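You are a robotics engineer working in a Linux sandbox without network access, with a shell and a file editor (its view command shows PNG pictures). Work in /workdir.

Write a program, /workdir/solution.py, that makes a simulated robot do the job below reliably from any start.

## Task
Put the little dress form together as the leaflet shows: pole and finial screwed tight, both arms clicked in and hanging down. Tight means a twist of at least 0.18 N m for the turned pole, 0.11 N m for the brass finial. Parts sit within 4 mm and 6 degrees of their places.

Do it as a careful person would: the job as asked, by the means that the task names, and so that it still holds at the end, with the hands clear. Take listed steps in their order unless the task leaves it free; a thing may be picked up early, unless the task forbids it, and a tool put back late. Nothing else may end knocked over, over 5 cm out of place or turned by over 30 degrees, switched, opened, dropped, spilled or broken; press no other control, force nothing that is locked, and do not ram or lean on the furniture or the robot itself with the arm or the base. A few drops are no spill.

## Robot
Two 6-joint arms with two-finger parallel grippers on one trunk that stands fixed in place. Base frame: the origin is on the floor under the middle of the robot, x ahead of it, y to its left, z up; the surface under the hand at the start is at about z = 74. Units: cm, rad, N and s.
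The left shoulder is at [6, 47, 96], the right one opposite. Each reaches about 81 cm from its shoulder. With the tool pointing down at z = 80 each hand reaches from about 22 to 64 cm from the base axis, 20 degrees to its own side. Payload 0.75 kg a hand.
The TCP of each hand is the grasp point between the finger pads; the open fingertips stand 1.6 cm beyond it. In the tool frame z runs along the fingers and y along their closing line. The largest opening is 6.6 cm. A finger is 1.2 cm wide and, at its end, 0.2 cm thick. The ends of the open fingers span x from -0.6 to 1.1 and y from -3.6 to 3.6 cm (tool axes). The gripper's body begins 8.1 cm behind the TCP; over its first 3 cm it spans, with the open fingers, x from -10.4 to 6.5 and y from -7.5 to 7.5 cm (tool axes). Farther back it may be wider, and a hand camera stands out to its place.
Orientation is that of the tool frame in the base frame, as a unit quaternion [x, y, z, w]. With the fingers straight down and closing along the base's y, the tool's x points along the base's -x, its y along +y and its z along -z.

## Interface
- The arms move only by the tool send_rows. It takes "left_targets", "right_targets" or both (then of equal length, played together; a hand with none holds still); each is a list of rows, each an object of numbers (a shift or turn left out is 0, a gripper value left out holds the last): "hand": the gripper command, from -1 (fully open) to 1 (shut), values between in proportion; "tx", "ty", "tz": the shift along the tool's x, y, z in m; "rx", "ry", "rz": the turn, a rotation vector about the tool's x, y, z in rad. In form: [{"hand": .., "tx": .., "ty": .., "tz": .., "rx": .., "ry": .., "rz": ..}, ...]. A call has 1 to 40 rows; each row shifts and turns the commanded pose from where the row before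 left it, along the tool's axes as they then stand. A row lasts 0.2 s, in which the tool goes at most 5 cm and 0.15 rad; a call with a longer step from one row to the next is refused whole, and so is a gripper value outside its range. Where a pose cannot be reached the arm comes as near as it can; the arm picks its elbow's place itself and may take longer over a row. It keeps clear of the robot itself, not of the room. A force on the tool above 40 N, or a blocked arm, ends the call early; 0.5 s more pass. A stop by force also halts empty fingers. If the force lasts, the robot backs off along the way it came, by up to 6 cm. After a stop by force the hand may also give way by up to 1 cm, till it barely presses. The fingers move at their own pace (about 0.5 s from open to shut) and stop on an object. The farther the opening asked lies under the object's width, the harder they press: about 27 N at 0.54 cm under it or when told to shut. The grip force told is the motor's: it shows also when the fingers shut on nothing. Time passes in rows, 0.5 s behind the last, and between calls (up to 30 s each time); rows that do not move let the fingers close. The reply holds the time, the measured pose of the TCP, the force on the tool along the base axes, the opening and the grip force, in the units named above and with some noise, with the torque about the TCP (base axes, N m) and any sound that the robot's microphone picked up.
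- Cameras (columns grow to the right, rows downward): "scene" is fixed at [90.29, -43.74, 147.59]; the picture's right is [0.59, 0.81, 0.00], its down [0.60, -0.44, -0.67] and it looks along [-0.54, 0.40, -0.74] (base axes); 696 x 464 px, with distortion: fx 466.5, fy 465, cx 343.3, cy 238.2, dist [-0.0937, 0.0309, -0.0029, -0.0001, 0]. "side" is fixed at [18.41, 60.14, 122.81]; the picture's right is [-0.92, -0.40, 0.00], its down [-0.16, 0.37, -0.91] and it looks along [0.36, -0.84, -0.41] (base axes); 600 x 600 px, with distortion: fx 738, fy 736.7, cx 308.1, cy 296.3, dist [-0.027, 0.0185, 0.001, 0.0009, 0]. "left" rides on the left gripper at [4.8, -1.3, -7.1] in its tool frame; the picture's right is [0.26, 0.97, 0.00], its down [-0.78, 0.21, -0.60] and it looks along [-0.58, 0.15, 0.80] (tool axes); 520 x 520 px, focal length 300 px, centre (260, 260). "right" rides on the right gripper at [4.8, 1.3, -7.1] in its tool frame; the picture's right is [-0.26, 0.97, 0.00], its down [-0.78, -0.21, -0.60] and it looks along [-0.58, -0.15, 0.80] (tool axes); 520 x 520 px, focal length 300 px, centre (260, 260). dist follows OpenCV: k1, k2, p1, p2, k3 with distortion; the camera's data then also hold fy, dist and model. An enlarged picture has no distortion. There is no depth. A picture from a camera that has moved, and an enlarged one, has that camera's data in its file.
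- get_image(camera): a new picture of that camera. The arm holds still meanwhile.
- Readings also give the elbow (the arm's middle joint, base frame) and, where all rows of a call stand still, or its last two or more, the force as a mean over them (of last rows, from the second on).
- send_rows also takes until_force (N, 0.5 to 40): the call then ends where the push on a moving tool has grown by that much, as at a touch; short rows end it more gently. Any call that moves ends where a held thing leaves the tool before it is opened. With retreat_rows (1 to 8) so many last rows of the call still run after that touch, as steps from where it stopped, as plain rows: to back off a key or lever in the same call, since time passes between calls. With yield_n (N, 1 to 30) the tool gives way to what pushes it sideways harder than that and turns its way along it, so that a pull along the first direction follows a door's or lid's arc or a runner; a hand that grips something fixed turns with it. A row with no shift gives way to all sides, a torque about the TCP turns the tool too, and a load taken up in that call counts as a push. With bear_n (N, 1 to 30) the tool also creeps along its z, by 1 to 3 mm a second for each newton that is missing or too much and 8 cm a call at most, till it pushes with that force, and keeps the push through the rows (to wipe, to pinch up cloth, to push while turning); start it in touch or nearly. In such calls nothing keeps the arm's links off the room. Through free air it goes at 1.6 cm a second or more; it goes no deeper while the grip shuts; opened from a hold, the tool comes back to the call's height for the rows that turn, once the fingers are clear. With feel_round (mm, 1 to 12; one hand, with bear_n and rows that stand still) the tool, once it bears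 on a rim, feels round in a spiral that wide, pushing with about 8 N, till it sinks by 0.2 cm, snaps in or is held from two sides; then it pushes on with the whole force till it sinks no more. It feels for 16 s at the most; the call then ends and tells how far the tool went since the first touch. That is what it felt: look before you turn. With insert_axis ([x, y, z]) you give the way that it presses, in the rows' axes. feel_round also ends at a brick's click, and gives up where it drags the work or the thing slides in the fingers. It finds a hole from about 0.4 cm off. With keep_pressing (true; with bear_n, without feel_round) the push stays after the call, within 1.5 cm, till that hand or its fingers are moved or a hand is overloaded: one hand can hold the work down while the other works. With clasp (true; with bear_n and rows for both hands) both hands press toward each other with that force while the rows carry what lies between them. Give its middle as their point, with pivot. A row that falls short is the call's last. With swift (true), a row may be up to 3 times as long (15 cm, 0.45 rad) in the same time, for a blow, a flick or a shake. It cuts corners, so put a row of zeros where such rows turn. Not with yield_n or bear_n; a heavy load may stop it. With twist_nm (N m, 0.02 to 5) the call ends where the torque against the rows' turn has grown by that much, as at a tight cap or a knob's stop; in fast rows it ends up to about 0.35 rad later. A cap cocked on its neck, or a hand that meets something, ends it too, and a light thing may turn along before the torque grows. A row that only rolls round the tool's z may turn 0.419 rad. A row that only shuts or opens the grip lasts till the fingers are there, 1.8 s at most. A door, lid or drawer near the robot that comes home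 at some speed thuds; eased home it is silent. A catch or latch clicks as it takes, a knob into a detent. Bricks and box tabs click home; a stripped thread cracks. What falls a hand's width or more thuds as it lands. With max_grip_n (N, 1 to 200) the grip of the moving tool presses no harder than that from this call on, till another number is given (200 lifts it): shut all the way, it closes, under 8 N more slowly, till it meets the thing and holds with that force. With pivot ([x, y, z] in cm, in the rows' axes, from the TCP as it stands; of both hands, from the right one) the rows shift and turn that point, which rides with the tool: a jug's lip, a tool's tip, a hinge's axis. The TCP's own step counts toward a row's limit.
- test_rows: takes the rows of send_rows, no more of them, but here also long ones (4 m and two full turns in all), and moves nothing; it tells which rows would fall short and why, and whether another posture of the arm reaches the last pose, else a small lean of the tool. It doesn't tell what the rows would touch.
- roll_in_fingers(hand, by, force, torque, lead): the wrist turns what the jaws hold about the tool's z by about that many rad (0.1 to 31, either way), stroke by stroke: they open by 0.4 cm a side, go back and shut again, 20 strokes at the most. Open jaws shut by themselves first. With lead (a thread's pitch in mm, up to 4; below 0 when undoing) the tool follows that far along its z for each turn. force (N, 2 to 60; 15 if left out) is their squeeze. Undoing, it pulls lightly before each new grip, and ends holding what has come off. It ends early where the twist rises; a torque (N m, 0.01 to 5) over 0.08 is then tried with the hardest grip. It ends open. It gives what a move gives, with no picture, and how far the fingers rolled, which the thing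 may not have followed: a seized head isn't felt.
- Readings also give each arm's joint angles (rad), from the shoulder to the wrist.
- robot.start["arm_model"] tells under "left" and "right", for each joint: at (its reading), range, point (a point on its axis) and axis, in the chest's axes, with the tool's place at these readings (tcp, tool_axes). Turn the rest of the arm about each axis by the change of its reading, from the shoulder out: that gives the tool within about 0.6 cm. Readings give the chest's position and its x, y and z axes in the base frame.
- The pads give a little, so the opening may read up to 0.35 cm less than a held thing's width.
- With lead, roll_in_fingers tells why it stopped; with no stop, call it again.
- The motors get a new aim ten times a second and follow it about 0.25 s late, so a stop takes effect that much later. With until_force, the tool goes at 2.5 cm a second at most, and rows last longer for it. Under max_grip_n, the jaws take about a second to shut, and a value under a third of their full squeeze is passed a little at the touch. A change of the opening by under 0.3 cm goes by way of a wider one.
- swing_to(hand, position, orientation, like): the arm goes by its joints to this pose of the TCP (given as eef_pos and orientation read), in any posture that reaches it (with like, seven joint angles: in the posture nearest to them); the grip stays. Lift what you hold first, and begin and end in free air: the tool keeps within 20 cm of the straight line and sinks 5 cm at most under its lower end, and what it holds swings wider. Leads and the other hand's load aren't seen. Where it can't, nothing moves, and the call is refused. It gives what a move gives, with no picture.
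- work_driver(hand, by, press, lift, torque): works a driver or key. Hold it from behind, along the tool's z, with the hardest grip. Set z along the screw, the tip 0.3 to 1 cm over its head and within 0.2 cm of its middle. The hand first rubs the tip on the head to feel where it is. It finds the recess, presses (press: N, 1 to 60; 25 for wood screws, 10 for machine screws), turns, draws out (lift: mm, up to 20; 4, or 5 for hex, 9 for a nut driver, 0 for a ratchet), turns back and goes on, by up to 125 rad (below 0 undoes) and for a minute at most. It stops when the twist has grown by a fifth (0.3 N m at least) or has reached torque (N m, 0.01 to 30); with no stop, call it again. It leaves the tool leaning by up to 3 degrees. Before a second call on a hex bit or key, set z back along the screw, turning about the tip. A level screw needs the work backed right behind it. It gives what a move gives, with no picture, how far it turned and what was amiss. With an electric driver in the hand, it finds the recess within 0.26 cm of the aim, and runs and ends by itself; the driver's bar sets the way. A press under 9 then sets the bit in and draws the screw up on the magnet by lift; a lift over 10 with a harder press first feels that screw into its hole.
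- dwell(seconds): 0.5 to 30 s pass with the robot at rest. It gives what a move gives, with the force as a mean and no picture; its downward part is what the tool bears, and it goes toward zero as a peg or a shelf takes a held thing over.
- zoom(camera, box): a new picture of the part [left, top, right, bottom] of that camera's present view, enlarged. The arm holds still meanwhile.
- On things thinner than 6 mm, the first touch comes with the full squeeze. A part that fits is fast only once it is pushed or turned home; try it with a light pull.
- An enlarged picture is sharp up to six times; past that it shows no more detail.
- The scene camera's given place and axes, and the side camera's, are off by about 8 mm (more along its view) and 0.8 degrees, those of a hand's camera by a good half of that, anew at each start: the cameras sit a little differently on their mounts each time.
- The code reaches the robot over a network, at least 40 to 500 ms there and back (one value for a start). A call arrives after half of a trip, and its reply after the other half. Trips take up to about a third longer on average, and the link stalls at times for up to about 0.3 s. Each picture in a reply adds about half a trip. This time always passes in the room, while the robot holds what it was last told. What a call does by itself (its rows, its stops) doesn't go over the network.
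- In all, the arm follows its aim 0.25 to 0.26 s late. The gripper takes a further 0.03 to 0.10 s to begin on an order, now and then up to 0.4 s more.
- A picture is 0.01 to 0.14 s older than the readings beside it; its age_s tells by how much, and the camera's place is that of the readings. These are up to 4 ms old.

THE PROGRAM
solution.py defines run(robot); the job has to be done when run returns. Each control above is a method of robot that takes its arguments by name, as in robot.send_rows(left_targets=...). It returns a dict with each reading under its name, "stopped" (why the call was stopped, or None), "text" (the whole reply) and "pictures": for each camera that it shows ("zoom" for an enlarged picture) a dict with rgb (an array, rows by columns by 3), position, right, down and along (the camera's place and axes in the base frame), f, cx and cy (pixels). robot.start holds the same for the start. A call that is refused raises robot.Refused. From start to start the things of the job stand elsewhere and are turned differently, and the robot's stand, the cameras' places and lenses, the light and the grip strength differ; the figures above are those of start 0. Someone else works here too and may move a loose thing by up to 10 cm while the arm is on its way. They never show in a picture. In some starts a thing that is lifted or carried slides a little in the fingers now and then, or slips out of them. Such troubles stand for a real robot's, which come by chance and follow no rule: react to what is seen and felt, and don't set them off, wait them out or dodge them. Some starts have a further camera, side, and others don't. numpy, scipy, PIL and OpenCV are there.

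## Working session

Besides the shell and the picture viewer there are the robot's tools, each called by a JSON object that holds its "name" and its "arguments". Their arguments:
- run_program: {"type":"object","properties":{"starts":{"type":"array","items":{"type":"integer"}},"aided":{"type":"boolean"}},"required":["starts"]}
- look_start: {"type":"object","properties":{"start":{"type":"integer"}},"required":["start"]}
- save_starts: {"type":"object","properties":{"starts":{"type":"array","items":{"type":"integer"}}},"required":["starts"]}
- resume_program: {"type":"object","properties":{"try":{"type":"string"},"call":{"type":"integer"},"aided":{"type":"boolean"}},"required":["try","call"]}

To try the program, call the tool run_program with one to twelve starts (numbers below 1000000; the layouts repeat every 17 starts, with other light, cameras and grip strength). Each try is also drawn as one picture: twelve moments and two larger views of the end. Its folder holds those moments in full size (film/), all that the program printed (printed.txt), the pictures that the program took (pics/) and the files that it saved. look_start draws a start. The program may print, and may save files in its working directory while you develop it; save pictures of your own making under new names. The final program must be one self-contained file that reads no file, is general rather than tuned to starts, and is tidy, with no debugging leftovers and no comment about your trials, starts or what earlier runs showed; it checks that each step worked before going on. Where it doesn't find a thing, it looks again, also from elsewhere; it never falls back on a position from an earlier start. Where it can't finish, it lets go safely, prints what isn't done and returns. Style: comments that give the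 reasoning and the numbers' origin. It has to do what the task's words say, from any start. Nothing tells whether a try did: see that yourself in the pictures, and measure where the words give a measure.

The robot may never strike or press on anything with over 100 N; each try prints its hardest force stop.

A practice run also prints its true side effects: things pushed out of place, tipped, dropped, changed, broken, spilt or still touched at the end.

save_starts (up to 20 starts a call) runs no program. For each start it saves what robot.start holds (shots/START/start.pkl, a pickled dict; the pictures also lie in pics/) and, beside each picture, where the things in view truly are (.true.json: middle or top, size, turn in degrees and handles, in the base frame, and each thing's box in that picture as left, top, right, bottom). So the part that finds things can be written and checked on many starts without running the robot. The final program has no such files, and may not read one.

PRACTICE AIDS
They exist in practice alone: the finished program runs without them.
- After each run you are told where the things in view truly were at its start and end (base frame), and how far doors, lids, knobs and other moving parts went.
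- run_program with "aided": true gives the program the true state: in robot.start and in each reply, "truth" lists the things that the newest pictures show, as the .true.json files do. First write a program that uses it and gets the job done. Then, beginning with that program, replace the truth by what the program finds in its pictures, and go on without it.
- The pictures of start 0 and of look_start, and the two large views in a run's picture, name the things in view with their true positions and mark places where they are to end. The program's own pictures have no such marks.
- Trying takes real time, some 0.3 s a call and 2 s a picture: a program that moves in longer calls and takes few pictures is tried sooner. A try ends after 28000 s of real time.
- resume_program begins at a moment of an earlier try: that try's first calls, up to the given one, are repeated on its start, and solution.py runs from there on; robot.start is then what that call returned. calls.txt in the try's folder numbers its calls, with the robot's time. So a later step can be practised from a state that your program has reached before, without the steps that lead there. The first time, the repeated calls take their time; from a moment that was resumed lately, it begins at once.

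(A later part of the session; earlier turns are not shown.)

```bash
cd /workdir; cat src/70_sight.py
```

```text
# ---------------------------------------------------------------------------------------------
# Sight: aiming a camera, and feeding what it shows to the belief
# ---------------------------------------------------------------------------------------------
FOUND_PRIOR = np.diag([0.25, 0.25, 0.1, 0.015, 0.015, 0.1]) ** 2  # of a guess from a search


class Sight:
    def __init__(self, robot, belief, room):
        self.robot, self.belief, self.room = robot, belief, room
        self.fixed = [Camera(belief, None, camera_pose(picture), [0.8] * 3 + [0.012] * 3, name, robot)
                      for name, picture in robot.start["pictures"].items() if name not in SHOULDER]

    def snap(self, camera, points=None, border=0.0):
        """A new picture, enlarged to the points and `border` cm round them if they are given."""
        lens, name, box_ = camera.preview(), camera.name, None
        if points is not None:
            pixel = np.clip(lens.project(points), 0, lens.size)
            border = border * lens.focal / np.linalg.norm(np.mean(points, 0) - lens.eye)
            # Enlarged pictures keep the camera's proportions, and are sharp up to six times.
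            part = max(((np.ptp(pixel, axis=0) + 2 * border) / lens.size).max(), 1 / 6)
            if part < 0.85:
                half = lens.size * part / 2
                middle = np.clip((pixel.min(0) + pixel.max(0)) / 2, half, lens.size - half)
                box_ = [int(round(v)) for v in np.r_[middle - half, middle + half]]
        if box_ is None:
            picture = self.robot.get_image(camera=name)["pictures"][name]
        else:
            picture = self.robot.zoom(camera=name, box=box_)["pictures"]["zoom"]
        for hand in self.room.hands:
            if hand.camera is camera:
                hand.locate(camera_pose(picture) @ inverse(hand.mount), hand.joints, 0.01)
        view = View(picture)
        view.camera, view.pose = camera, camera.pose
        view.joints = None if camera.parent is None else camera.parent.joints
        return view

    def relative(self, part, node):
        """How the part's pose, seen from a camera or another node, depends on the state."""
        point = part.pose[:3, 3]
        return part.sensitivity(point) - node.sensitivity(point)

    def doubt(self, part, node, point=None):
        """The largest standard deviation of where a point of the part is, seen from node."""
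        point = part.centre if point is None else point
        spread = self.belief.spread(part.sensitivity(point) - node.sensitivity(point))
        return np.sqrt(np.linalg.eigvalsh(spread[:3, :3])[-1])

    def fit(self, view, part):
        return Fit(view, part.solids, part.pose, self.belief.spread(self.relative(part, view.camera)),
                   self.room.screens(view.camera, [part]))

    def best_spin(self, view, part):
        """A fit finds a stuffed part's turn about its length only from within 0.1 rad or so.
        Where that is less certain, this tries one after the other for the most edges matched."""
        prior = self.belief.spread(self.relative(part, view.camera))
        spin = np.r_[0, 0, 0, (part.pose @ part.solids[0].pose)[:3, 2]]
        sd = np.sqrt(spin @ prior @ spin)
        if not part.stuffed or sd < 0.12:
            return 0.0
        prior = prior - np.outer(prior @ spin, prior @ spin) / (sd ** 2 + 0.08 ** 2)
        screens, steps = self.room.screens(view.camera, [part]), min(int(2.8 * sd / 0.2), 15)

        def merit(angle):
            pose = part.spun(part.pose, angle)
            if angle and carry(pose, part.points)[:, 2].min() < TABLE_Z - 0.4:
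                return -np.inf
            fit = Fit(view, part.solids, pose, prior, screens)
            return fit.count * (fit.support - 0.55) - 1.5 * (angle / sd) ** 2

        return max(np.arange(-steps, steps + 1) * 0.2, key=merit)

    def take_in(self, view, part, fit):
        """A whole fit may be off by 0.2 mm and 4 mrad, and its size tells the distance to 0.4 %."""
        along = np.r_[(part.pose[:3, 3] - view.eye) * 0.004, 0, 0, 0]
        slop = np.diag([0.02] * 3 + [0.004] * 3) ** 2 + np.outer(along, along)
        fade = np.linalg.inv(np.eye(6) + fit.information @ slop)
        self.belief.update(self.relative(part, view.camera), fade @ fit.information, fade @ fit.evidence)
        view.pose = view.camera.pose

    def measure(self, view, part):
        """True if the part shows where it is believed to be, False if not, None if it is hidden."""
        middle = view.project(part.centre)
        reach = part.size * view.focal / np.linalg.norm(part.centre - view.eye)
        if (middle < -reach).any() or (middle > view.size + reach).any() or \
                (part.centre - view.eye) @ view.pose[:3, 2] < 2:
            return None
        view.pose, before = view.camera.pose, part.local
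        part.local = part.spun(before, self.best_spin(view, part))
        fit = self.fit(view, part)
        verdict = bool(fit.support >= 0.62 and fit.surprise <= 35) if fit.count >= (20 if fit.share > 0.25 else 60) else None
        # Where the search was wide, a partial match may well be something else.
        if verdict and self.doubt(part, view.camera) > 0.3 * part.girth and (fit.share < 0.7 or fit.support < 0.75):
            verdict = None
        if verdict:
            self.take_in(view, part, fit)
        else:
            part.local = before
        return verdict

    def measure_all(self, view, first=()):
        """Fit every known part. Large, hard and well-known ones go first and steady the others.
        If most of those then fail, the first match was a false one and is taken back."""
        parts = sorted((p for p in self.room.parts if p.known),
                       key=lambda p: self.doubt(p, view.camera) / p.girth * (1 + 2 * p.stuffed) - 0.02 * (p in first))
        saved, loose = self.belief.save(), {p: self.doubt(p, view.camera) > 0.4 for p in parts}
        for _ in range(3):
            seen = {part: self.measure(view, part) for part in parts}
            shown = [part for part in parts if seen[part]]
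            if not shown or not loose[shown[0]] or list(seen.values()).count(False) <= len(shown):
                return seen | {p: self.measure(view, p) for p in first if shown and p.known and seen[p] is None}
            self.belief.restore(saved)
            parts.append(parts.pop(parts.index(shown[0])))
        return dict.fromkeys(parts)

    def look(self, camera, *parts, points=None):
        """Take a picture of these parts, or of these points on them, and tell which showed.
        Those that are not quite in their places are sought round about."""
        if points is None:
            points = np.vstack([p.corners for p in parts])
        view = self.snap(camera, points, 0.6 + 2.5 * max(self.doubt(p, camera) for p in parts))
        before, roots = self.belief.save(), [p.root for p in parts]
        seen = self.measure_all(view, parts)
        astray = [p for p in seen if seen[p] is False and p.root in roots]
        if astray:
            after = self.belief.save()
            self.belief.restore(before)
            for part in astray:
                if not any(p is not part and p.rides_on(part) for p in astray):
                    part.unsettle()
            again = self.measure_all(view, parts)
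            if sum(map(bool, again.values())) > sum(map(bool, seen.values())):
                seen = again
            else:
                self.belief.restore(after)
        return [seen.get(part) for part in parts]

    def scan(self, camera, points=None):
        """Take a wide view, measure the known parts in it and make it ready for searching."""
        view = self.snap(camera, points, 2)
        seen = self.measure_all(view)
        search = Search(view, self.room.screens(camera, self.room.parts))
        search.seen = seen
        return search

    def judge(self, part, pose, searches):
        """(weight of evidence, mean edge support, mean colour match, fitted pose) over the views."""
        rows, screens = [], self.room.part_screens([part])
        for search in searches:
            hiding = search.robot_screens() + screens
            if search.view.shows(carry(pose, part.hull.corners), hiding).mean() > 0.3:
                fit = Fit(search.view, part.solids, pose, FOUND_PRIOR, hiding)
                if fit.share > 0.4 and fit.count >= 15:
                    rows.append([fit.share, fit.edges.px_per_cm, fit.support, search.colour_match(part.solids, fit.pose, hiding),
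                                 *fit.twist * [1, 1, 0, 0, 0, 1]])
        if not rows:
            return 0, 0, 0, pose
        rows = np.array(rows)
        support, tint, *twist = np.average(rows[:, 2:], 0, rows[:, 0] * np.minimum(rows[:, 1], 16))
        return rows[:, 0].sum(), support, tint, nudged(pose, np.array(twist))

    def find(self, part, searches, evidence=1.6, sweep=True):
        """Search the views for a loose part. What one of them suggests must hold up in all."""
        others = [p for p in self.room.parts if p.known and not p.rides_on(part)]
        candidates = [(1, part.pose)] if part.known else []
        ways = [part.rests(), *(part.falls() if part.lost else ())]
        for search in searches:
            search.refresh()
        for search in searches[:6 * sweep]:
            for guess in itertools.chain(*(search.guesses(part.solids, rests, [p.corners for p in others])
                                           for rests in ways)):
                _, support, tint, pose = self.judge(part, guess, [search])
                # It does not lie within another part, though one that has fallen may be propped on it.
                depths = (p.hull.distance(carry(inverse(p.pose) @ pose, part.points)) for p in others)
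                if support > 0.55 and tint > 0.3 and all(np.quantile(d, 0.08 * part.lost) > -0.3 for d in depths):
                    candidates.append((support, pose))
        twins = [twin for pose in distinct(candidates, 5) for twin in part.twins(pose)]
        for keep in (3, 1):
            verdicts = [self.judge(part, pose, searches) for pose in twins]
            verdicts = sorted((v for v in verdicts if v[0] >= evidence), key=lambda v: -v[1] - 0.6 * v[2])[:keep]
            twins = [v[3] for v in verdicts]
        if not verdicts:
            return False
        _, support, tint, pose = verdicts[0]
        if support < (0.62 if part.stuffed else 0.76) or support + 0.6 * tint < 1.0:
            return False
        sinking, tilting = (0.02, 0.015) if part.solids is ARM else (0.02, 0.001) if abs(pose[2, 2]) > 0.9 else (0.3, 0.04)
        part.put(None, pose, [0.8, 0.8, sinking, tilting, tilting, 0.06])
        part.known = True
        return True

    def viewpoints(self, hand, target, distances, rolls=(0,)):
        """(posture, direction from target to camera, distance) that put target a little above
        the picture's middle, where the fingers are not."""
        mount = hand.camera.local
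        ray = mount[:3, :3] @ unit([0, -0.22, 1])
        across = unit(np.array([0, 1, 0]) - ray * ray[1])
        in_tool = np.c_[np.cross(across, ray), across, ray]
        outward = heading(target - hand.shoulder)
        for azimuth, elevation, distance, roll in itertools.product(
                outward + np.arange(-120, 121, 20) * DEG, np.arange(12, 90, 12) * DEG, distances, rolls):
            axes = tool_axes(azimuth, np.pi / 2 - elevation, roll)
            R = axes @ in_tool.T
            for q in hand.postures(frame(target - distance * axes[:, 2] - R @ mount[:3, 3], R)):
                yield q, -axes[:, 2], distance

    def aim(self, hand, points, distance, dislike, rolls=(0,), but=(), part=None):
        """Move to the least disliked viewpoint that shows most of the points. It is disliked the
        more, the less it shows of the edges of `part`."""
        points = np.atleast_2d(points)
        viewpoints = self.viewpoints(hand, points.mean(0), distance * np.array([1, 1.3, 1.7]), rolls)
        queue = sorted((dislike(direction) + 0.8 * np.log(far / distance) + 0.06 * np.abs(q - hand.joints).sum()
                        + 0.15 * abs(q[3]) + 0.3 * (q[4] < 0), False, tuple(q)) for q, direction, far in viewpoints)
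        screens, ways_tried = self.room.screens(hand.camera, [hand, *but]), 0
        while queue and ways_tried < 4:
            cost, checked, q = heapq.heappop(queue)
            if checked:
                try:
                    way = self.room.plan(hand, np.array(q), OPEN)
                except Trouble:
                    ways_tried += 1
                    continue
                hand.travel(way, OPEN)
                return True
            view = hand.camera.preview(hand.linkage.tool(np.array(q)) @ hand.camera.local)
            if view.shows(points, screens).mean() >= 0.7 and \
                    self.room.clearance(hand, q, OPEN, floor=self.room.floor - 0.5, enough=3.5)[0] >= 3:
                if part is not None:
                    hiding = self.room.screens(hand.camera, [hand, part])
                    cost += 6 * max(0.5 - Edges(view, part.solids, part.pose, hiding, 2).share, 0)
                heapq.heappush(queue, (cost, True, q))
        return False


def from_about(azimuth, elevation):
    """A dislike for viewpoints: their angle from this direction, as seen from the target."""
    wish = level(azimuth) * np.cos(elevation) + UP * np.sin(elevation)
    return lambda direction: 1.5 * angle_between(direction, wish)
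```

```bash
cd /workdir; cat src/80_skills.py src/82_survey.py
```

```text
# ---------------------------------------------------------------------------------------------
# Handling: picking parts up and putting them down
# ---------------------------------------------------------------------------------------------
# Where each part is held: height on its axis, width there, and how far beyond the TCP.
HOLDS = {"iron foot": (3.2, 0.58, 0.8), "pin dish": (0.85, 5.57, 1.0), "turned pole": (4.2, 2.55, 1.1),
         "brass collar": (0.75, 3.0, 1.0), "linen torso": (19.3, 2.7, 0.9), "neck cap": (0.7, 3.06, 1.0),
         "brass finial": (1.9, 2.4, 0.5), "padded arm": (-3.0, 2.0, 0.9)}
# To be shifted only, a padded arm is held at its balance point, or lower if that is out of reach.
ARM_HOLDS = [(-6, 1.8, 0.9), (-9, 1.6, 0.9), (-12, 1.4, 0.9)]
# A torso that has fallen is held at its waist, which just goes between the open fingers.
WAIST = (8.2, 6.1, 1.1)
YAWS = np.arange(24) * 15 * DEG


class Grasp:
    """The tool's pose in a part's frame, and the postures to take and to leave the part."""

    def __init__(self, local, width, cost):
        self.local, self.width, self.cost = local, width, cost
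        self.gap = min(width + 2.2, OPEN)


Move = namedtuple("Move", "cost hand grasp goal taking leaving")
# seat: the part's final pose in the base's frame; out: the way off it, in the same frame;
# entry: how far out the tip meets the mouth; mouth: where they meet, in the base's frame;
# loose: how far out a threaded part comes to rest before it is turned.
Mate = namedtuple("Mate", "base seat out entry mouth loose")
PEG = 0.98


def stacked(base, seat, top, loose=0.0):
    """The seat and the stud's top are heights on the base."""
    return Mate(base, frame(UP * seat), UP, top - seat, UP * top, loose)


def awkwardness(q):
    """The wrist is least exact when nearly straight, and a rolled forearm settles slowly."""
    return 0.3 * abs(q[3]) + 0.08 * abs(q[5]) + 3 * max(0.45 - abs(q[4]), 0) + 0.3 * (q[4] < 0) + max(0.7 - q[2], 0)


class Handler:
    def __init__(self, robot):
        robot = Link(robot)
        self.robot, self.belief = robot, Belief()
        self.hands = self.left, self.right = [Hand(robot, self.belief, side) for side in SHOULDER]
        shapes = [("iron foot", FOOT, True), ("pin dish", DISH), ("turned pole", POLE), ("brass collar", COLLAR),
                  ("linen torso", TORSO, True), ("neck cap", CAP), ("brass finial", FINIAL),
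                  ("padded arm", ARM), ("padded arm", ARM)]
        self.parts = [Part(self.belief, *shape) for shape in shapes]
        self.foot, self.dish, self.pole, self.collar, self.torso, self.cap, self.finial, *self.arms = self.parts
        self.mates = {self.dish: stacked(self.foot, 2.2, 4), self.pole: stacked(self.foot, 2.6, 4, 0.4),
                      self.collar: stacked(self.pole, 6.5, 12.6), self.torso: stacked(self.pole, 7.88, 12.6),
                      self.cap: stacked(self.torso, 20, 21.9), self.finial: stacked(self.torso, 21, 21.9, 0.46)}
        self.room = Room(self.hands, self.parts)
        self.sight = Sight(robot, self.belief, self.room)

    def socket(self, side):
        mouth = SOCKET * [side, 1, 1]
        return Mate(self.torso, frame(mouth, about(2, np.pi * (side > 0))), np.array([side, 0, 0.0]), PEG, mouth, 0.0)

    def stack(self):
        return [part for part in self.parts if part.rides_on(self.foot)]

    def grasps(self, part, pitches=range(-180, 180, 10), hold=None, leans=(0, 0.3, -0.3)):
        """Ways to hold a part across its axis, the fingers pitched against it by so many degrees.
        What lies is pinched from above, or with the hand leaning to a side."""
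        upward, azimuths = (part.pose @ part.solids[0].pose)[2, :3], YAWS
        if abs(upward[2]) < 0.7:
            if part is self.torso:
                hold, pitches, leans = WAIST, [p for p in pitches if 50 <= abs(p) <= 120], (*leans, 0.55, -0.55)
            azimuths = heading(upward) + np.add.outer([0, np.pi], leans).ravel()
        height, width, beyond = hold or HOLDS[part.name]
        ground = TABLE_Z + (self.mates[self.dish].seat[2, 3] if part is self.foot else 0)
        grasps = []
        for pitch, azimuth in itertools.product(pitches, azimuths):
            R = tool_axes(azimuth, pitch * DEG)
            tool = part.pose @ part.solids[0].pose @ frame(UP * height - R[:, 2] * beyond, R)
            if tool[2, 2] < 0.05:
                # The fingertips stay off the ground, the lower one of a leaning hand only just.
                aslant = abs(tool[2, 1]) * (width / 2 + 1.1)
                too_low = ground + max(0.22, 0.05 + aslant) - carry(tool, FINGERS[1].corners)[:, 2].min()
                local = inverse(part.pose) @ shifted(tool, UP * max(too_low, 0))
                if min(block.distance(carry(inverse(local), part.points)).min() for block in PALM) > 0.2:
                    lean = angle_between(tool[:3, 2], -UP)
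                    cost = 0.3 * lean if part is self.torso else 1.2 * lean + 1.5 * aslant
                    grasps.append(Grasp(local, width, cost + 0.2 * max(-6 - height, 0)))
        return grasps

    @staticmethod
    def stand_off(pose, part, tool):
        """How far the tool backs along its fingers till they are well clear of the part."""
        local = carry(inverse(tool) @ pose, part.points)
        return np.clip(TIP + 2.5 - local[np.abs(local[:, 0]) < 2, 2].min(initial=0), 5, 12)

    def rate(self, hand, tools, gap, load, but):
        """(cost, postures) for running through tool poses; None if out of reach or blocked."""
        for q in sorted(hand.postures(tools[0]), key=awkwardness):
            postures = [q]
            try:
                for tool in tools[1:]:
                    postures.append(hand.posture(tool, postures[-1], 0.05))
            except Trouble:
                continue
            # The fingertips may come close to the table; nothing else should come close to anything.
            clear = self.room.clearance(hand, postures, gap, load, [*but, self.room.other(hand)], TABLE_Z - 1.5, 2).min()
            palm = carry(tools[0], np.vstack([block.corners for block in PALM]))[:, 2].min() - TABLE_Z
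            clear = min(clear, palm - 0.5)
            if clear > 0.4:
                return awkwardness(q) + 0.8 * max(1.6 - clear, 0) ** 2, postures
        return None

    def run_up(self, hand, part, tool):
        """Far out, the shoulder cannot lift the iron foot. This is the shortest free way to draw
        it nearer over the table first, or None."""
        if part is not self.foot:
            return np.zeros(3)
        outline = carry(part.pose, part.points[part.points[:, 2] < 0.5])
        for length, swing in itertools.product((0, 2, 4, 6, 9, 12), (0, 0.4, -0.4, 0.8, -0.8)):
            draw = length * level(heading(hand.shoulder - tool[:3, 3]) + swing)
            if any(strain(q) < hand.strength for q in hand.postures(shifted(tool, draw))) and \
                    (length == 0 or self.room.space(outline + np.linspace(draw, 0 * draw, 4, False)[:, None], [part]).min() > 0.8):
                return draw
        return None

    def rate_arrival(self, hand, part, local, gap, goal, approach, fine, but):
        """The rating of a part's arrival at goal from `approach` cm off, with the tool at `local` in
        the part's frame. It comes from above, but a padded arm goes into its shoulder peg first.
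        Such `fine` work is unsteady with a stretched elbow, and needs some way left in every joint."""
        tool, off = goal @ local, -goal[:3, 0] if fine and part in self.arms else UP
        rated = self.rate(hand, [tool, tool @ frame((0, 0, -4)), shifted(tool, off * approach)], gap, [], [part, *but])
        if rated is None:
            return None
        cost, postures = rated
        spare = np.minimum(postures - JOINT_LOW, JOINT_HIGH - postures).min()
        cost += fine * (5 * max(1.1 - postures[-1][2], 0) + 4 * max(0.35 - spare, 0))
        return cost + 1.5 * (part is self.foot) * max(strain(postures[0]) - hand.strength - 2, 0), postures

    def deliver(self, hand, goals, approach, fine=False, but=()):
        """The cheapest move of the held part to one of the goals, as it now lies in the fingers."""
        part, moves = hand.held, []
        for cost, goal in goals:
            rated = self.rate_arrival(hand, part, inverse(part.local), min(hand.gap + 2.2, OPEN), goal, approach, fine, but)
            if rated:
                moves.append(Move(cost + rated[0], hand, None, goal, None, rated[1]))
        if not moves:
            raise Trouble(f"the {hand.side} arm cannot set the {part.name} down as it holds it")
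        return min(moves, key=lambda move: move.cost)

    def choose(self, part, grasps, goals, approach, hands, fine=False, but=()):
        """The cheapest way to take the part to one of the goals, (cost, pose) pairs."""
        quick, exact, options = {}, {}, []

        def at_least(hand, tool):
            key = hand.side, (tool.round(2) + 0).tobytes()
            if key not in quick:
                quick[key] = min(map(awkwardness, hand.postures(tool)), default=np.inf)
            return quick[key], key

        for hand, grasp in itertools.product(hands, grasps):
            taking, take_key = at_least(hand, part.pose @ grasp.local)
            for cost, goal in goals if taking < np.inf else ():
                leaving, leave_key = at_least(hand, goal @ grasp.local)
                if leaving < np.inf:
                    options.append((grasp.cost + cost + taking + leaving, cost, hand, grasp, goal, take_key, leave_key))
        best = None
        for bound, cost, hand, grasp, goal, take_key, leave_key in sorted(options, key=lambda option: option[0]):
            if best is not None and bound >= best.cost:
                break
            if take_key not in exact:
                tool = part.pose @ grasp.local
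                back, draw = self.stand_off(part.pose, part, tool), self.run_up(hand, part, tool)
                rated = draw is not None and self.rate(
                    hand, [tool, shifted(tool, draw + UP * 3), tool @ frame((0, 0, -back / 2)), tool @ frame((0, 0, -back))],
                    grasp.gap, [], [part])
                exact[take_key] = rated and (rated[0] + 0.2 * np.linalg.norm(draw), rated[1])
            if exact[take_key] and leave_key not in exact:
                exact[leave_key] = self.rate_arrival(hand, part, grasp.local, grasp.gap, goal, approach, fine, but)
            if exact[take_key] and exact[leave_key]:
                (taking_cost, taking), (leaving_cost, leaving) = exact[take_key], exact[leave_key]
                cost += grasp.cost + taking_cost + leaving_cost
                if best is None or cost < best.cost:
                    way = hand.linkage.tool(np.linspace(taking[1], leaving[-1], 7))
                    if not part.tipped(way, way[[0, -1]]):
                        best = Move(cost, hand, grasp, goal, taking, leaving)
        return best

    def park(self, hand):
        """Folded up in front of its own shoulder, the arm is out of the other's way."""
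        posture = np.array([-0.3 * np.sign(hand.shoulder[1]), -0.45, 1.9, 0, 1.35, 0])
        if np.abs(posture - hand.joints).max() > 0.1:
            hand.travel(self.room.plan(hand, posture))

    def go(self, hand, postures, gap=None):
        """Go to the last of the postures. The other arm gives way if it is near any of them."""
        other = self.room.other(hand)
        with_other, without = (self.room.clearance(hand, postures, OPEN, [], [*self.parts, *but], 0).min()
                               for but in ([], [other]))
        if not other.shut and with_other < min(without, 4):
            self.park(other)
        try:
            way = self.room.plan(hand, postures[-1], gap)
        except Trouble:
            if other.shut:
                raise
            self.park(other)
            way = self.room.plan(hand, postures[-1], gap)
        hand.travel(way, gap)

    def close_on(self, hand, part, grasp, postures):
        """Approach, look again, and close the fingers."""
        self.go(hand, postures, OPEN)
        if part.parent is None:
            part.loosen_spin(0.2)
        for back in (1.8, 0):
            if not self.sight.look(hand.camera, part)[0] and back:
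                raise Trouble(f"the {part.name} is not where it was")
            tool = part.pose @ grasp.local
            if np.linalg.norm(twist_between(tool, hand.linkage.tool(postures[0]))[3:]) > 15 * DEG:
                raise Trouble(f"the {part.name} has turned")
            if back:
                hand.settle(tool @ frame((0, 0, -self.stand_off(part.pose, part, tool))), 0.3, 1)
                hand.grip(grasp.gap)
                hand.glide(tool @ frame((0, 0, -back)))
        for back in (1.2, 0.6, 0.25, 0, 0, 0):
            left = hand.feed(tool @ frame((0, 0, -back)), gain=0.7)
            if not back and np.linalg.norm(left) < 0.15:
                break
        hand.grip(0)
        if not -0.5 < hand.gap - grasp.width < 0.3:
            raise Trouble(f"the fingers closed to {hand.gap:.1f} cm on the {part.name}")

    def take(self, part, move):
        """Pick the part up. It then rides on the hand."""
        hand, grasp = move.hand, move.grasp
        self.close_on(hand, part, grasp, move.taking)
        hand.taken_from = part.pose
        self.attach(hand, part, grasp)
        start, end = hand.linkage.tool(np.array(move.taking[:2]))[:, :3, 3]
        lifted = shifted(hand.pose, end - start)
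        if np.linalg.norm(end[:2] - start[:2]) > 1:
            hand.glide(shifted(lifted, -UP * 2.2), 0.5)
        hand.glide(lifted)
        hand.settle(lifted, 0.6, 2)
        if hand.pose[2, 3] < lifted[2, 3] - 1.5:
            hand.strength = min(hand.strength, strain(hand.joints)) - 0.5
            raise Trouble(f"the {hand.side} arm does not get the {part.name} up")
        # The pads are 1.3 cm wide at their ends; what has slid by half of that may soon fall.
        held_at = carry(grasp.local, (0, 0, 1))
        before = carry(part.local, held_at)
        self.sight.look(hand.camera, part)
        if np.linalg.norm(carry(part.local, held_at) - before) > 0.6:
            self.stand(hand, frame(np.r_[part.pose[:2, 3], hand.taken_from[2, 3]], hand.taken_from[:3, :3]))
            raise Trouble(f"the {part.name} has slid in the fingers")

    def attach(self, hand, part, grasp):
        """The jaws centre the part between them and set it parallel to their faces."""
        doubt = self.sight.doubt(part, hand.linkage)
        in_tool = inverse(hand.pose) @ part.pose
        axis = (in_tool @ part.solids[0].pose)[:3, 2]
        in_tool[:3, :3] = turn_between(axis, unit(axis * [1, 0, 1])) @ in_tool[:3, :3]
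        in_tool[1, 3] -= carry(in_tool, grasp.local[:3, 3] + grasp.local[:3, 2])[1]
        part.put(hand.linkage, hand.pose @ in_tool, [doubt + 0.08, 0.08, doubt + 0.08, 0.02, 0.03, 0.02])
        part.loosen_spin(0.25)  # closing fingers can roll it
        hand.held = part

    def tool_for(self, hand, pose):
        """Where the tool has to be for the part that it holds to be at pose."""
        return pose @ inverse(hand.held.local)

    def let_go(self, hand, parent, pose, sd, opening=1.2):
        """Open the fingers a little and back off along them."""
        part = hand.held
        hand.grip(hand.gap + opening)
        part.put(parent, pose, sd)
        hand.held = hand.way_out = hand.taken_from = None
        self.back_off(hand, part)

    def release(self, hand, part):
        hand.grip(hand.gap + 1.6)
        self.back_off(hand, part)

    def back_off(self, hand, part):
        back = self.stand_off(part.pose, part, hand.pose)
        for share in (1, 0.7, 0.4):
            try:
                path = hand.line(hand.pose @ frame((0, 0, -back * share)), 1.5)
            except Trouble:
                continue
            return hand.follow(path)

    def put_down(self, part, move):
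        self.go(move.hand, move.leaving)
        self.sight.look(move.hand.camera, part)
        for height in (2, 1.4, 0.9):
            move.hand.feed(self.tool_for(move.hand, shifted(move.goal, UP * height)), gain=0.7)
        self.stand(move.hand, move.goal)

    def stand(self, hand, pose):
        """Lower the held part till the table takes it, and let go."""
        part = hand.held
        hand.push(self.tool_for(hand, shifted(pose, UP * -2)), 8 if part is self.foot else 3.5)
        standing = frame(np.r_[part.pose[:2, 3], pose[2, 3]], pose[:3, :3])
        hand.relax()
        self.let_go(hand, None, standing, [0.3, 0.3, 0.01, 0.001, 0.001, 0.05], 2.2)
        part.loosen_spin(0.5 if part in self.arms else 0.15)
        self.sight.look(hand.camera, part)
# ---------------------------------------------------------------------------------------------
# Surveying: finding the parts, and learning the arms' errors from the same pictures
# ---------------------------------------------------------------------------------------------
LAID_OUT = grid(BENCH[0] + [5, 12], BENCH[1] - [7, 12], 4)  # where a fixed camera is zoomed to


class Surveyor(Handler):
    def view_from(self, hand, target, distance, swing=0.0, elevation=65, roll=0.0):
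        """A wide view of the table round target, from the hand's own side; a list of one or none."""
        target, other = np.r_[target[:2], TABLE_Z + 1], self.room.other(hand)
        if not other.shut:
            self.park(other)
        dislike = from_about(heading(hand.shoulder - target) + swing, elevation * DEG)
        low = [part for part in self.parts if part is not self.torso or np.linalg.norm(part.pose[:3, 3] - target) < 7]
        if hand.shut or not self.sight.aim(hand, target, distance, dislike, (roll,), low):
            return []
        return [self.sight.scan(hand.camera)]

    def wide_views(self):
        """Views of the whole bench, each from another place."""
        for hand in self.hands:
            if not hand.shut:
                self.park(hand)
        for camera in self.sight.fixed:
            yield self.sight.scan(camera, LAID_OUT)
        for x, swing, elevation, distance in ((41, 0, 65, 40), (50, 0.8, 50, 32), (34, -0.8, 75, 30)):
            for hand in self.hands:
                for y in np.sign(hand.shoulder[1]) * np.array([17, -10]):
                    yield from self.view_from(hand, (x, y), distance, swing, elevation)

    def calibration_views(self, hand):
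        """Rolled both ways and from three sides: that tells the joints' offsets apart."""
        middle = np.mean([p.centre for p in self.parts if p.known and not p.stuffed], 0)
        middle[1] += 4 * np.sign(hand.shoulder[1])
        for view in ((26, 0, 65, 1.3), (24, 0.7, 40), (24, -0.7, 40), (26, 0, 65, -1.3), (28, 0, 25)):
            yield from self.view_from(hand, middle, *view)

    def gather(self, parts, searches, views, least=0):
        """Take views till these parts are found."""
        while True:
            for part in parts if len(searches) >= least else ():
                if not part.known:
                    self.sight.find(part, searches[::-1])
            missing = [part.name for part in parts if not part.known]
            if not missing:
                return
            search = next(views, None)
            if search is None:
                raise Trouble(f"the {missing[0]} is nowhere to be seen")
            searches.append(search)

    def anchored(self, views):
        """Views are tied to each other by the parts that nothing else resembles."""
        for search in views:
            for part in (self.foot, self.dish, self.pole):
                if not part.known and self.sight.find(part, [search], 0.7):
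                    self.belief.loosen(part.slot, [3, 3, 0, 0, 0, 0])
                    fit = Fit(search.view, part.solids, part.pose, FOUND_PRIOR, search.robot_screens())
                    self.sight.take_in(search.view, part, fit)
                    search.seen[part] = True
            if any(search.seen.values()):
                yield search

    def survey(self):
        for hand in self.hands:
            higher = self.room.raised(hand, hand.joints, TABLE_Z + 32 - hand.pose[2, 3])
            if hand.pose[2, 3] < TABLE_Z + 30 and higher is not None:
                hand.travel([higher])
        searches, views = [], self.anchored(self.wide_views())
        standing = sorted((p for p in self.parts if p not in self.arms), key=lambda p: -p.girth)
        self.gather(standing, searches, views, len(self.sight.fixed) + 4)
        close = [search for hand in self.hands[::-1] for search in self.calibration_views(hand)]
        # The padded arms stand out little from the table, so they wait for all these views.
        searches[:0] = close
        self.gather(self.arms, searches, views)
        for arm in self.arms:
            self.check_side(arm)
        self.room.map_table(searches)

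    def check_side(self, arm):
        """Look straight down on a padded arm, to see on which side its peg is."""
        hand = min(self.hands, key=lambda h: np.linalg.norm(h.shoulder - arm.centre))
        for search in self.view_from(hand, arm.pose[:3, 3], 20, 0, 80):
            if self.sight.find(arm, [search], 0.7, sweep=False):
                arm.loosen_spin(0.6 * arm.lost)
                self.sight.measure(search.view, arm)

    def glance(self):
        """Look round if the fixed cameras miss a loose part in its place."""
        seen = [self.sight.measure_all(self.sight.snap(camera, LAID_OUT, 2)) for camera in self.sight.fixed]
        if any(p.parent is None and {verdicts.get(p) for verdicts in seen} - {None} == {False} for p in self.parts):
            self.look_round()

    def look_round(self):
        """See that the loose parts are still in their places, and search for those that are not."""
        loose = sorted((p for p in self.parts if p.parent is None), key=lambda p: -p.girth)
        searches, views = [], (search for search in self.wide_views() if any(search.seen.values()))
        for search in views:
            searches.append(search)
            verdicts = {p: [s.seen.get(p) for s in searches] for p in loose if p.known}
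            if len(searches) >= 3 and all(v.count(True) + v.count(False) for v in verdicts.values()):
                break
        for part in loose:
            if part.known and not any(search.seen.get(part) for search in searches):
                part.lose()
        lost = [arm for arm in self.arms if not arm.known]
        self.gather(loose, searches, itertools.chain(views, self.wide_views()))
        for arm in lost:
            self.check_side(arm)
```

```bash
cd /workdir; cat src/84_carrying.py src/85_fitting.py
```

```text
# ---------------------------------------------------------------------------------------------
# Making room, and shifting parts to where the hand that needs them reaches well
# ---------------------------------------------------------------------------------------------
HANDY = 2.6  # a move that costs more is worth a stop on the way
OFF_TABLE, OFF_SHOULDER = 3, 3.5  # how far off its place a carried part arrives
MEETINGS = np.array([[40.0, 0, 98], [36, -10, 98], [36, 10, 98]])  # both hands reach there, lying level


class Carrier(Surveyor):
    def resting(self, part, spot, yaw):
        """The part's pose when it lies as laid out, with its middle over spot. A padded arm gets
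        its peg level on the nearer side, as far as a hand that leans by 0.7 rad brings it."""
        rest = part.rests()[0]
        if part in self.arms:
            upward = -part.local[2, :3] if isinstance(part.parent, Linkage) else part.pose[2, :3]
            roll = np.arctan2(upward[0], upward[1])
            rest = part.spun(rest, np.clip(np.pi * np.round(roll / np.pi), roll - 0.7, roll + 0.7))
        return frame(spot, about(2, yaw)) @ rest

    def fitter_of(self, part):
        return self.helper if part in self.arms else self.worker

    def free_places(self, part, carrier, count=8):
        """(cost, pose) pairs on the bare table, clear of the work, within the carrier's reach and
        as near as may be to where the part's fitter works best, 44 cm from its shoulder."""
        spots, yaws = grid(*BENCH, 2), YAWS[::2 if part in self.arms else 24]
        outlines = np.array([carry(self.resting(part, np.zeros(3), yaw), part.points[::7]) for yaw in yaws])
        outlines = spots[:, None, None] + outlines
        space = self.room.space(outlines, [part]).min(2)
        near, far = (np.linalg.norm((spots - h.shoulder)[:, :2], axis=1)[:, None] for h in (self.fitter_of(part), carrier))
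        cost = 0.05 * np.abs(near - 44) + 0.1 * np.maximum(far - 56, 0) + 3 / (space + 0.01)
        # The gripper's bracket sweeps 12.5 cm round the pole, at the height of the torso's chest.
        from_work = np.linalg.norm((outlines - self.place)[..., :2], axis=3).min(2)
        cost[np.minimum(space, from_work - (11 if part is self.torso else 6.5)) < 2] = np.inf
        places, taken = [], []
        for i in np.argsort(cost.min(1)):
            if cost[i].min() < np.inf and len(taken) < count and all(np.linalg.norm(spots[i] - t) > 4 for t in taken):
                taken.append(spots[i])
                turns = zip(cost[i], yaws) if part in self.arms else ((cost[i, 0], yaw) for yaw in YAWS)
                places += [(c, self.resting(part, spots[i], yaw)) for c, yaw in turns if c < np.inf]
        return places

    def shift(self, part, move):
        self.take(part, move)
        self.put_down(part, self.deliver(move.hand, [(0, move.goal)], OFF_TABLE))

    def stops(self, part):
        """Each hand's cheapest moves that set the part down on a free place."""
        grasps = self.grasps(part)
        if part in self.arms:
            grasps = [grasp for hold in ARM_HOLDS for grasp in self.grasps(part, hold=hold)]
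        for hand in self.hands:
            places = self.free_places(part, hand)
            for _ in range(3):
                move = self.choose(part, grasps, places, OFF_TABLE, [hand])
                if move is None:
                    break
                yield move
                places = [(cost, pose) for cost, pose in places
                          if np.linalg.norm(carry(pose, part.middle) - carry(move.goal, part.middle)) > 3]

    def set_aside(self, part):
        move = min(self.stops(part), key=lambda move: move.cost, default=None)
        if move is None:
            raise Trouble(f"there is no place for the {part.name}")
        self.shift(part, move)

    def put_back(self, hand):
        """Set the held part down on a free place or where it was, with the grip that it has."""
        part = hand.held
        if part is self.foot and part.pose[2, 3] < TABLE_Z + 2:
            return self.stand(hand, self.resting(part, np.r_[part.pose[:2, 3], TABLE_Z], heading(part.pose[:3, 0])))
        places = self.free_places(part, hand) + [(2, hand.taken_from)] * (hand.taken_from is not None)
        self.put_down(part, self.deliver(hand, places, OFF_TABLE))

    def turn_over(self, part):
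        """A flat part that lies upside down goes from hand to hand, and the second takes it from its underside."""
        here, moves = part.local, []
        part.local = self.resting(part, self.place, 0)
        seconds = self.grasps(part, (0,))
        part.local = here
        for giver, taker in (self.hands, self.hands[::-1]):
            goals = []
            for spot, swing, pitch, roll in itertools.product(MEETINGS, (-0.4, 0, 0.4), (1.0, 1.5), YAWS[::3]):
                tool = frame(spot, tool_axes(heading(giver.shoulder - taker.shoulder) + swing, pitch, roll))
                rated = self.rate(taker, [tool, tool @ frame((0, 0, -6))], OPEN, [], [part])
                if rated:
                    goals += [(rated[0], tool @ inverse(grasp.local)) for grasp in seconds[:2]]
            moves.append(self.choose(part, [g for g in self.grasps(part) if g.cost < 0.7], goals, 0, [giver]))
        move = min(filter(None, moves), key=lambda move: move.cost, default=None)
        if move is None:
            raise Trouble(f"no hand can turn the {part.name} over")
        giver, taker, options = move.hand, self.room.other(move.hand), []
        self.take(part, move)
        self.go(giver, move.leaving)
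        for grasp in seconds:
            tool = part.pose @ grasp.local
            rated = self.rate(taker, [tool @ frame((0, 0, -back)) for back in (0, 3, 6)], grasp.gap, [], [part])
            if rated:
                apart = self.room.clearance(taker, rated[1], grasp.gap, [], [part], enough=1).min()
                options += [(rated[0] - 3 * apart, grasp, rated[1])] * bool(apart > -0.2)
        if not options:
            raise Trouble(f"the {taker.side} hand does not get at the {part.name}")
        _, grasp, postures = min(options, key=lambda option: option[0])
        self.close_on(taker, part, grasp, postures)
        self.attach(taker, part, grasp)
        giver.held = giver.taken_from = None
        self.release(giver, part)
        self.sight.look(giver.camera, part)
        self.put_back(taker)

    def best_stop(self, part, chooser, least):
        """The stop on the way, if any, after which the chooser's move costs less than `least`."""
        best, here = None, part.local
        for stop in self.stops(part):
            part.local = stop.goal
            onward = chooser()
            part.local = here
            if onward is not None and onward.cost + 0.3 * max(stop.cost - HANDY, 0) < least:
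                best, least = stop, onward.cost + 0.3 * max(stop.cost - HANDY, 0)
        return best

    def arrange(self, part, chooser, needed=True):
        """The move that chooser finds, after a stop on the way where that makes it much easier.
        If there is none and it is needed, the neighbour that is to blame is set aside."""
        self.glance()
        if part.wrong_way_up:
            (self.set_aside if part in self.arms else self.turn_over)(part)
        direct = chooser()
        if direct is None or direct.cost > HANDY:
            stop = self.best_stop(part, chooser, np.inf if direct is None else direct.cost - 0.5)
            if stop is not None:
                self.shift(part, stop)
                direct = chooser()
        if direct is not None or not needed:
            return direct
        neighbours = [p for p in self.parts if p.known and p.parent is None and p not in (part, self.foot)]
        for other in sorted(neighbours, key=lambda p: np.linalg.norm(p.centre - part.centre) - p.size)[:3]:
            other.known = False
            to_blame = chooser() or self.best_stop(part, chooser, np.inf)
            other.known = True
            if to_blame:
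                self.set_aside(other)
                direct = self.arrange(part, chooser, False)
                if direct is not None:
                    return direct
        raise Trouble(f"no hand can bring the {part.name} to its place")

    def plan_work(self):
        """Choose where to build. The finial ends up 34 cm high, and a hand gets straight down onto
        it only 41 to 47 cm from its shoulder; the other hand reaches there from up to 73 cm.
        Each part that has to be shifted, being in the way or too far from its hand, costs about 1."""
        spots, options = grid(*BENCH, 1), []
        spots = spots[self.room.space(spots, self.parts) > 6]
        for hand, other in (self.hands, self.hands[::-1]):
            near, far = (np.linalg.norm((spots - h.shoulder)[:, :2], axis=1) for h in (hand, other))
            relays = sum(np.linalg.norm((p.centre - (other if p in self.arms else hand).shoulder)[:2]) > 62
                         for p in self.parts)
            for spot, a, b in zip(spots, near, far):
                if 41 < a < 47 and b < 73:
                    gaps = {p: np.linalg.norm((carry(p.pose, p.points) - spot)[:, :2], axis=1).min()
                            - (13 if p is self.torso else 7.5) for p in self.parts if p is not self.foot}
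                    in_way = [p for p in gaps if gaps[p] < 0]
                    cost = 0.15 * abs(a - 44) + 0.08 * abs(b - 68) + sum(1 + p.heavy for p in in_way) \
                        + 0.7 * relays + 0.1 * sum(max(3 - abs(gap), 0) for gap in gaps.values())
                    options.append((cost, hand, spot, in_way))
        if not options:
            raise Trouble("there is no place to build the form")
        _, self.worker, self.place, in_way = min(options, key=lambda option: option[0])
        self.helper = self.room.other(self.worker)
        return in_way

    def shoulders(self):
        """A padded arm's seat for each way in which the torso can be turned."""
        return [frame(self.torso.pose[:3, 3], about(2, yaw)) @ self.socket(1).seat for yaw in YAWS]

    def fetch_arm(self, arm):
        """The helper's move that takes a padded arm to the shoulder of the torso, turned to suit.
        The fingers close in line with the peg, and the camera, toward the arm's upper end, sees it."""
        grasps = [] if arm.wrong_way_up else self.grasps(arm, (-100, -90, -80), leans=(0,))
        goals = [(0, seat) for seat in self.shoulders()]
        return self.choose(arm, grasps, goals, OFF_SHOULDER, [self.helper], True, self.stack())

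    def as_if_built(self, action):
        """The action's result with the form standing in its place."""
        saved = self.belief.save()
        self.foot.put(None, frame(self.place), np.zeros(6))
        for part, mate in self.mates.items():
            part.put(mate.base, mate.base.pose @ mate.seat, np.zeros(6))
        result = action()
        self.belief.restore(saved)
        return result

    def lay_arms_ready(self):
        """Once the torso is on, it is in the way of shifting the padded arms."""
        for arm in sorted(self.arms, key=lambda a: np.linalg.norm(a.centre - self.helper.shoulder)):
            self.arrange(arm, lambda: self.as_if_built(lambda: self.fetch_arm(arm)), False)

    def set_foot(self):
        for part in self.plan_work():
            self.set_aside(part)
        self.lay_arms_ready()
        if np.linalg.norm((self.foot.pose[:3, 3] - self.place)[:2]) > 1.5:
            goals = [(0, frame(self.place, about(2, yaw))) for yaw in YAWS]
            self.shift(self.foot, self.arrange(self.foot, lambda: self.choose(
                self.foot, self.grasps(self.foot), goals, OFF_TABLE, self.hands)))
# ---------------------------------------------------------------------------------------------
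# Fitting: bringing a held part onto its stud or into its hole
# ---------------------------------------------------------------------------------------------
class Fitter(Carrier):
    def offer(self, hand, mate, out):
        """The tool's pose that holds its part `out` cm off the seat; a round part keeps its turn."""
        part, seat = hand.held, mate.base.pose @ shifted(mate.seat, mate.out * out)
        if part not in self.arms:
            seat = frame(seat[:3, 3], turn_between(part.pose[:3, 2], seat[:3, 2]) @ part.pose[:3, :3])
        return self.tool_for(hand, seat)

    def standing_out(self, part, mate):
        """How far the part is off its seat: along the way in, and aside."""
        off = (inverse(mate.base.pose) @ part.pose)[:3, 3] - mate.seat[:3, 3]
        return off @ mate.out, np.linalg.norm(np.cross(off, mate.out))

    def seated(self, part, mate, within=0.3):
        """The task allows 4 mm and 6 degrees; a quarter of that is kept for the error of the look."""
        return self.standing_out(part, mate)[0] < within and \
            angle_between(part.pose[:3, 2], mate.base.pose[:3, 2]) < 4.5 * DEG

    def watch(self, hand, mate):
        """Bring the other hand's camera up, looking as nearly along the line on which the fingers
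        close as they allow: a held part can swivel about that line."""
        observer, mouth = self.room.other(hand), carry(mate.base.pose, mate.mouth)
        side = hand.pose[:3, 1] * np.sign(hand.pose[:3, 1] @ (observer.shoulder - mouth))
        return self.sight.aim(observer, mouth + np.outer([-0.5, 0, 0.5], UP), 20,
                              from_about(heading(side), 20 * DEG), but=[mate.base, hand.held], part=hand.held)

    def look_at_mate(self, camera, part, mate):
        """True if the part shows and its base does not belie it. A held part may have slid or
        swivelled between the pads since the last look, but not across them."""
        mouth = carry(mate.base.pose, mate.mouth)
        points = np.vstack([part.corners, mouth + (2.5 + 0.3 * part.size) * np.vstack([np.eye(3), -np.eye(3)])])
        if isinstance(part.parent, Linkage):
            self.belief.loosen(part.slot, [0.15, 0.02, 0.15, 0.01, 0.03, 0.01])
        for _ in range(2):
            # A touch shifts the foot, and sways the torso on its rod.
            self.belief.loosen(self.foot.slot, [0.04, 0.04, 0, 0, 0, 0])
            if mate.base is self.torso:
                self.belief.loosen(self.torso.slot, [0.02, 0.02, 0.02, 0.004, 0.004, 0])
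            part_seen, base_seen = self.sight.look(camera, part, mate.base, points=points)
            if part_seen and base_seen is not False:
                return True
        return False

    def insert(self, hand, mate):
        """Peck: come down lightly, and if the part lands beside the mouth, lift it and look again.
        Pressing on would swivel it in the fingers."""
        part, camera = hand.held, self.room.other(hand).camera
        for _ in range(6):
            hand.glide(self.offer(hand, mate, mate.entry + 1.6))
            hand.way_out = hand.pose
            hand.feed(self.offer(hand, mate, mate.entry + 1.2), gain=0.8)
            if not self.look_at_mate(camera, part, mate):
                raise Trouble(f"the {part.name} is not seen over the {mate.base.name}")
            for out in (0.9, 0.65, 0.4):
                hand.feed(self.offer(hand, mate, mate.entry + out))
            hand.push(self.offer(hand, mate, mate.entry - 0.8), 3.5, 0.25, 0.3)
            # A thread holds as soon as it is on, so there the arm's readings have to do if the look fails.
            seen = self.look_at_mate(camera, part, mate) or mate.loose > 0
            if seen and self.standing_out(part, mate)[0] < max(mate.entry - 0.35, (mate.entry + mate.loose) / 2):
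                return
        raise Trouble(f"the {part.name} does not go onto the {mate.base.name}")

    def mount(self, part):
        """Set a round part onto its stud. One that has stuck there is drawn off and set on anew."""
        mate = self.mates[part]
        approach = mate.entry + 2

        def goals():
            return [(0, mate.base.pose @ mate.seat @ frame(R=about(2, yaw))) for yaw in YAWS]

        def chooser():
            return self.choose(part, self.grasps(part), goals(), approach, self.hands, True)

        move = self.arrange(part, chooser) if part.parent is None else chooser()
        if move is None:
            raise Trouble(f"no hand gets at the {part.name}")
        hand, camera = move.hand, self.room.other(move.hand).camera
        if part.parent is None:
            self.take(part, move)
            self.go(hand, self.deliver(hand, goals(), approach, True).leaving)
        else:
            self.close_on(hand, part, move.grasp, move.taking)
            self.attach(hand, part, move.grasp)
            hand.way_out = self.offer(hand, mate, mate.entry + 1.6)
        self.sight.look(hand.camera, part, mate.base)
        if not self.watch(hand, mate):
            raise Trouble(f"no camera gets a view of the {mate.base.name}")
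        if mate.base is self.torso:
            self.belief.loosen(self.torso.slot, [0.1] * 3 + [0.003] * 3)
        if not self.look_at_mate(camera, part, mate):
            raise Trouble(f"the {part.name} is not seen over the {mate.base.name}")
        self.insert(hand, mate)
        for force in (4.5, 7, 9):
            hand.push(self.offer(hand, mate, -1.0), force, 0.4)
            self.look_at_mate(camera, part, mate)
            out = self.standing_out(part, mate)[0] - mate.loose
            if out < 0.3:
                break
        if out > max(mate.entry / 2, 0.3):
            raise Trouble(f"the {part.name} sticks on the {mate.base.name}")
        seat = mate.base.pose @ shifted(mate.seat, mate.out * mate.loose)
        seat[:3, :3] = turn_between(part.pose[:3, 2], seat[:3, 2]) @ part.pose[:3, :3]
        hand.relax()
        self.let_go(hand, mate.base, seat, [0.04, 0.04, 0.1 + abs(out), 0.01, 0.01, 0.05])
        self.confirm(self.room.other(hand), part, mate, mate.loose + 0.3)

    def view_mate(self, hand, part, mate, swing=0.0):
        """Bring a free hand's camera up for a look at the joint from that hand's side."""
        seat = (mate.base.pose @ mate.seat)[:3, 3]
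        self.sight.aim(hand, seat + UP, 20, from_about(heading(hand.shoulder - seat) + swing, 20 * DEG),
                       but=[part, mate.base], part=part)

    def confirm(self, hand, part, mate, within=0.3):
        """See that the part sits on its seat. If no view shows it there at all, it counts as lost."""
        for swing in (0.6, -0.6, None):
            if self.look_at_mate(hand.camera, part, mate):
                break
            if swing is None:
                part.lose()
                raise Trouble(f"the {part.name} is not seen on the {mate.base.name}")
            self.view_mate(hand, part, mate, swing)
        if not self.seated(part, mate, within):
            raise Trouble(f"the {part.name} does not sit right on the {mate.base.name}")
```

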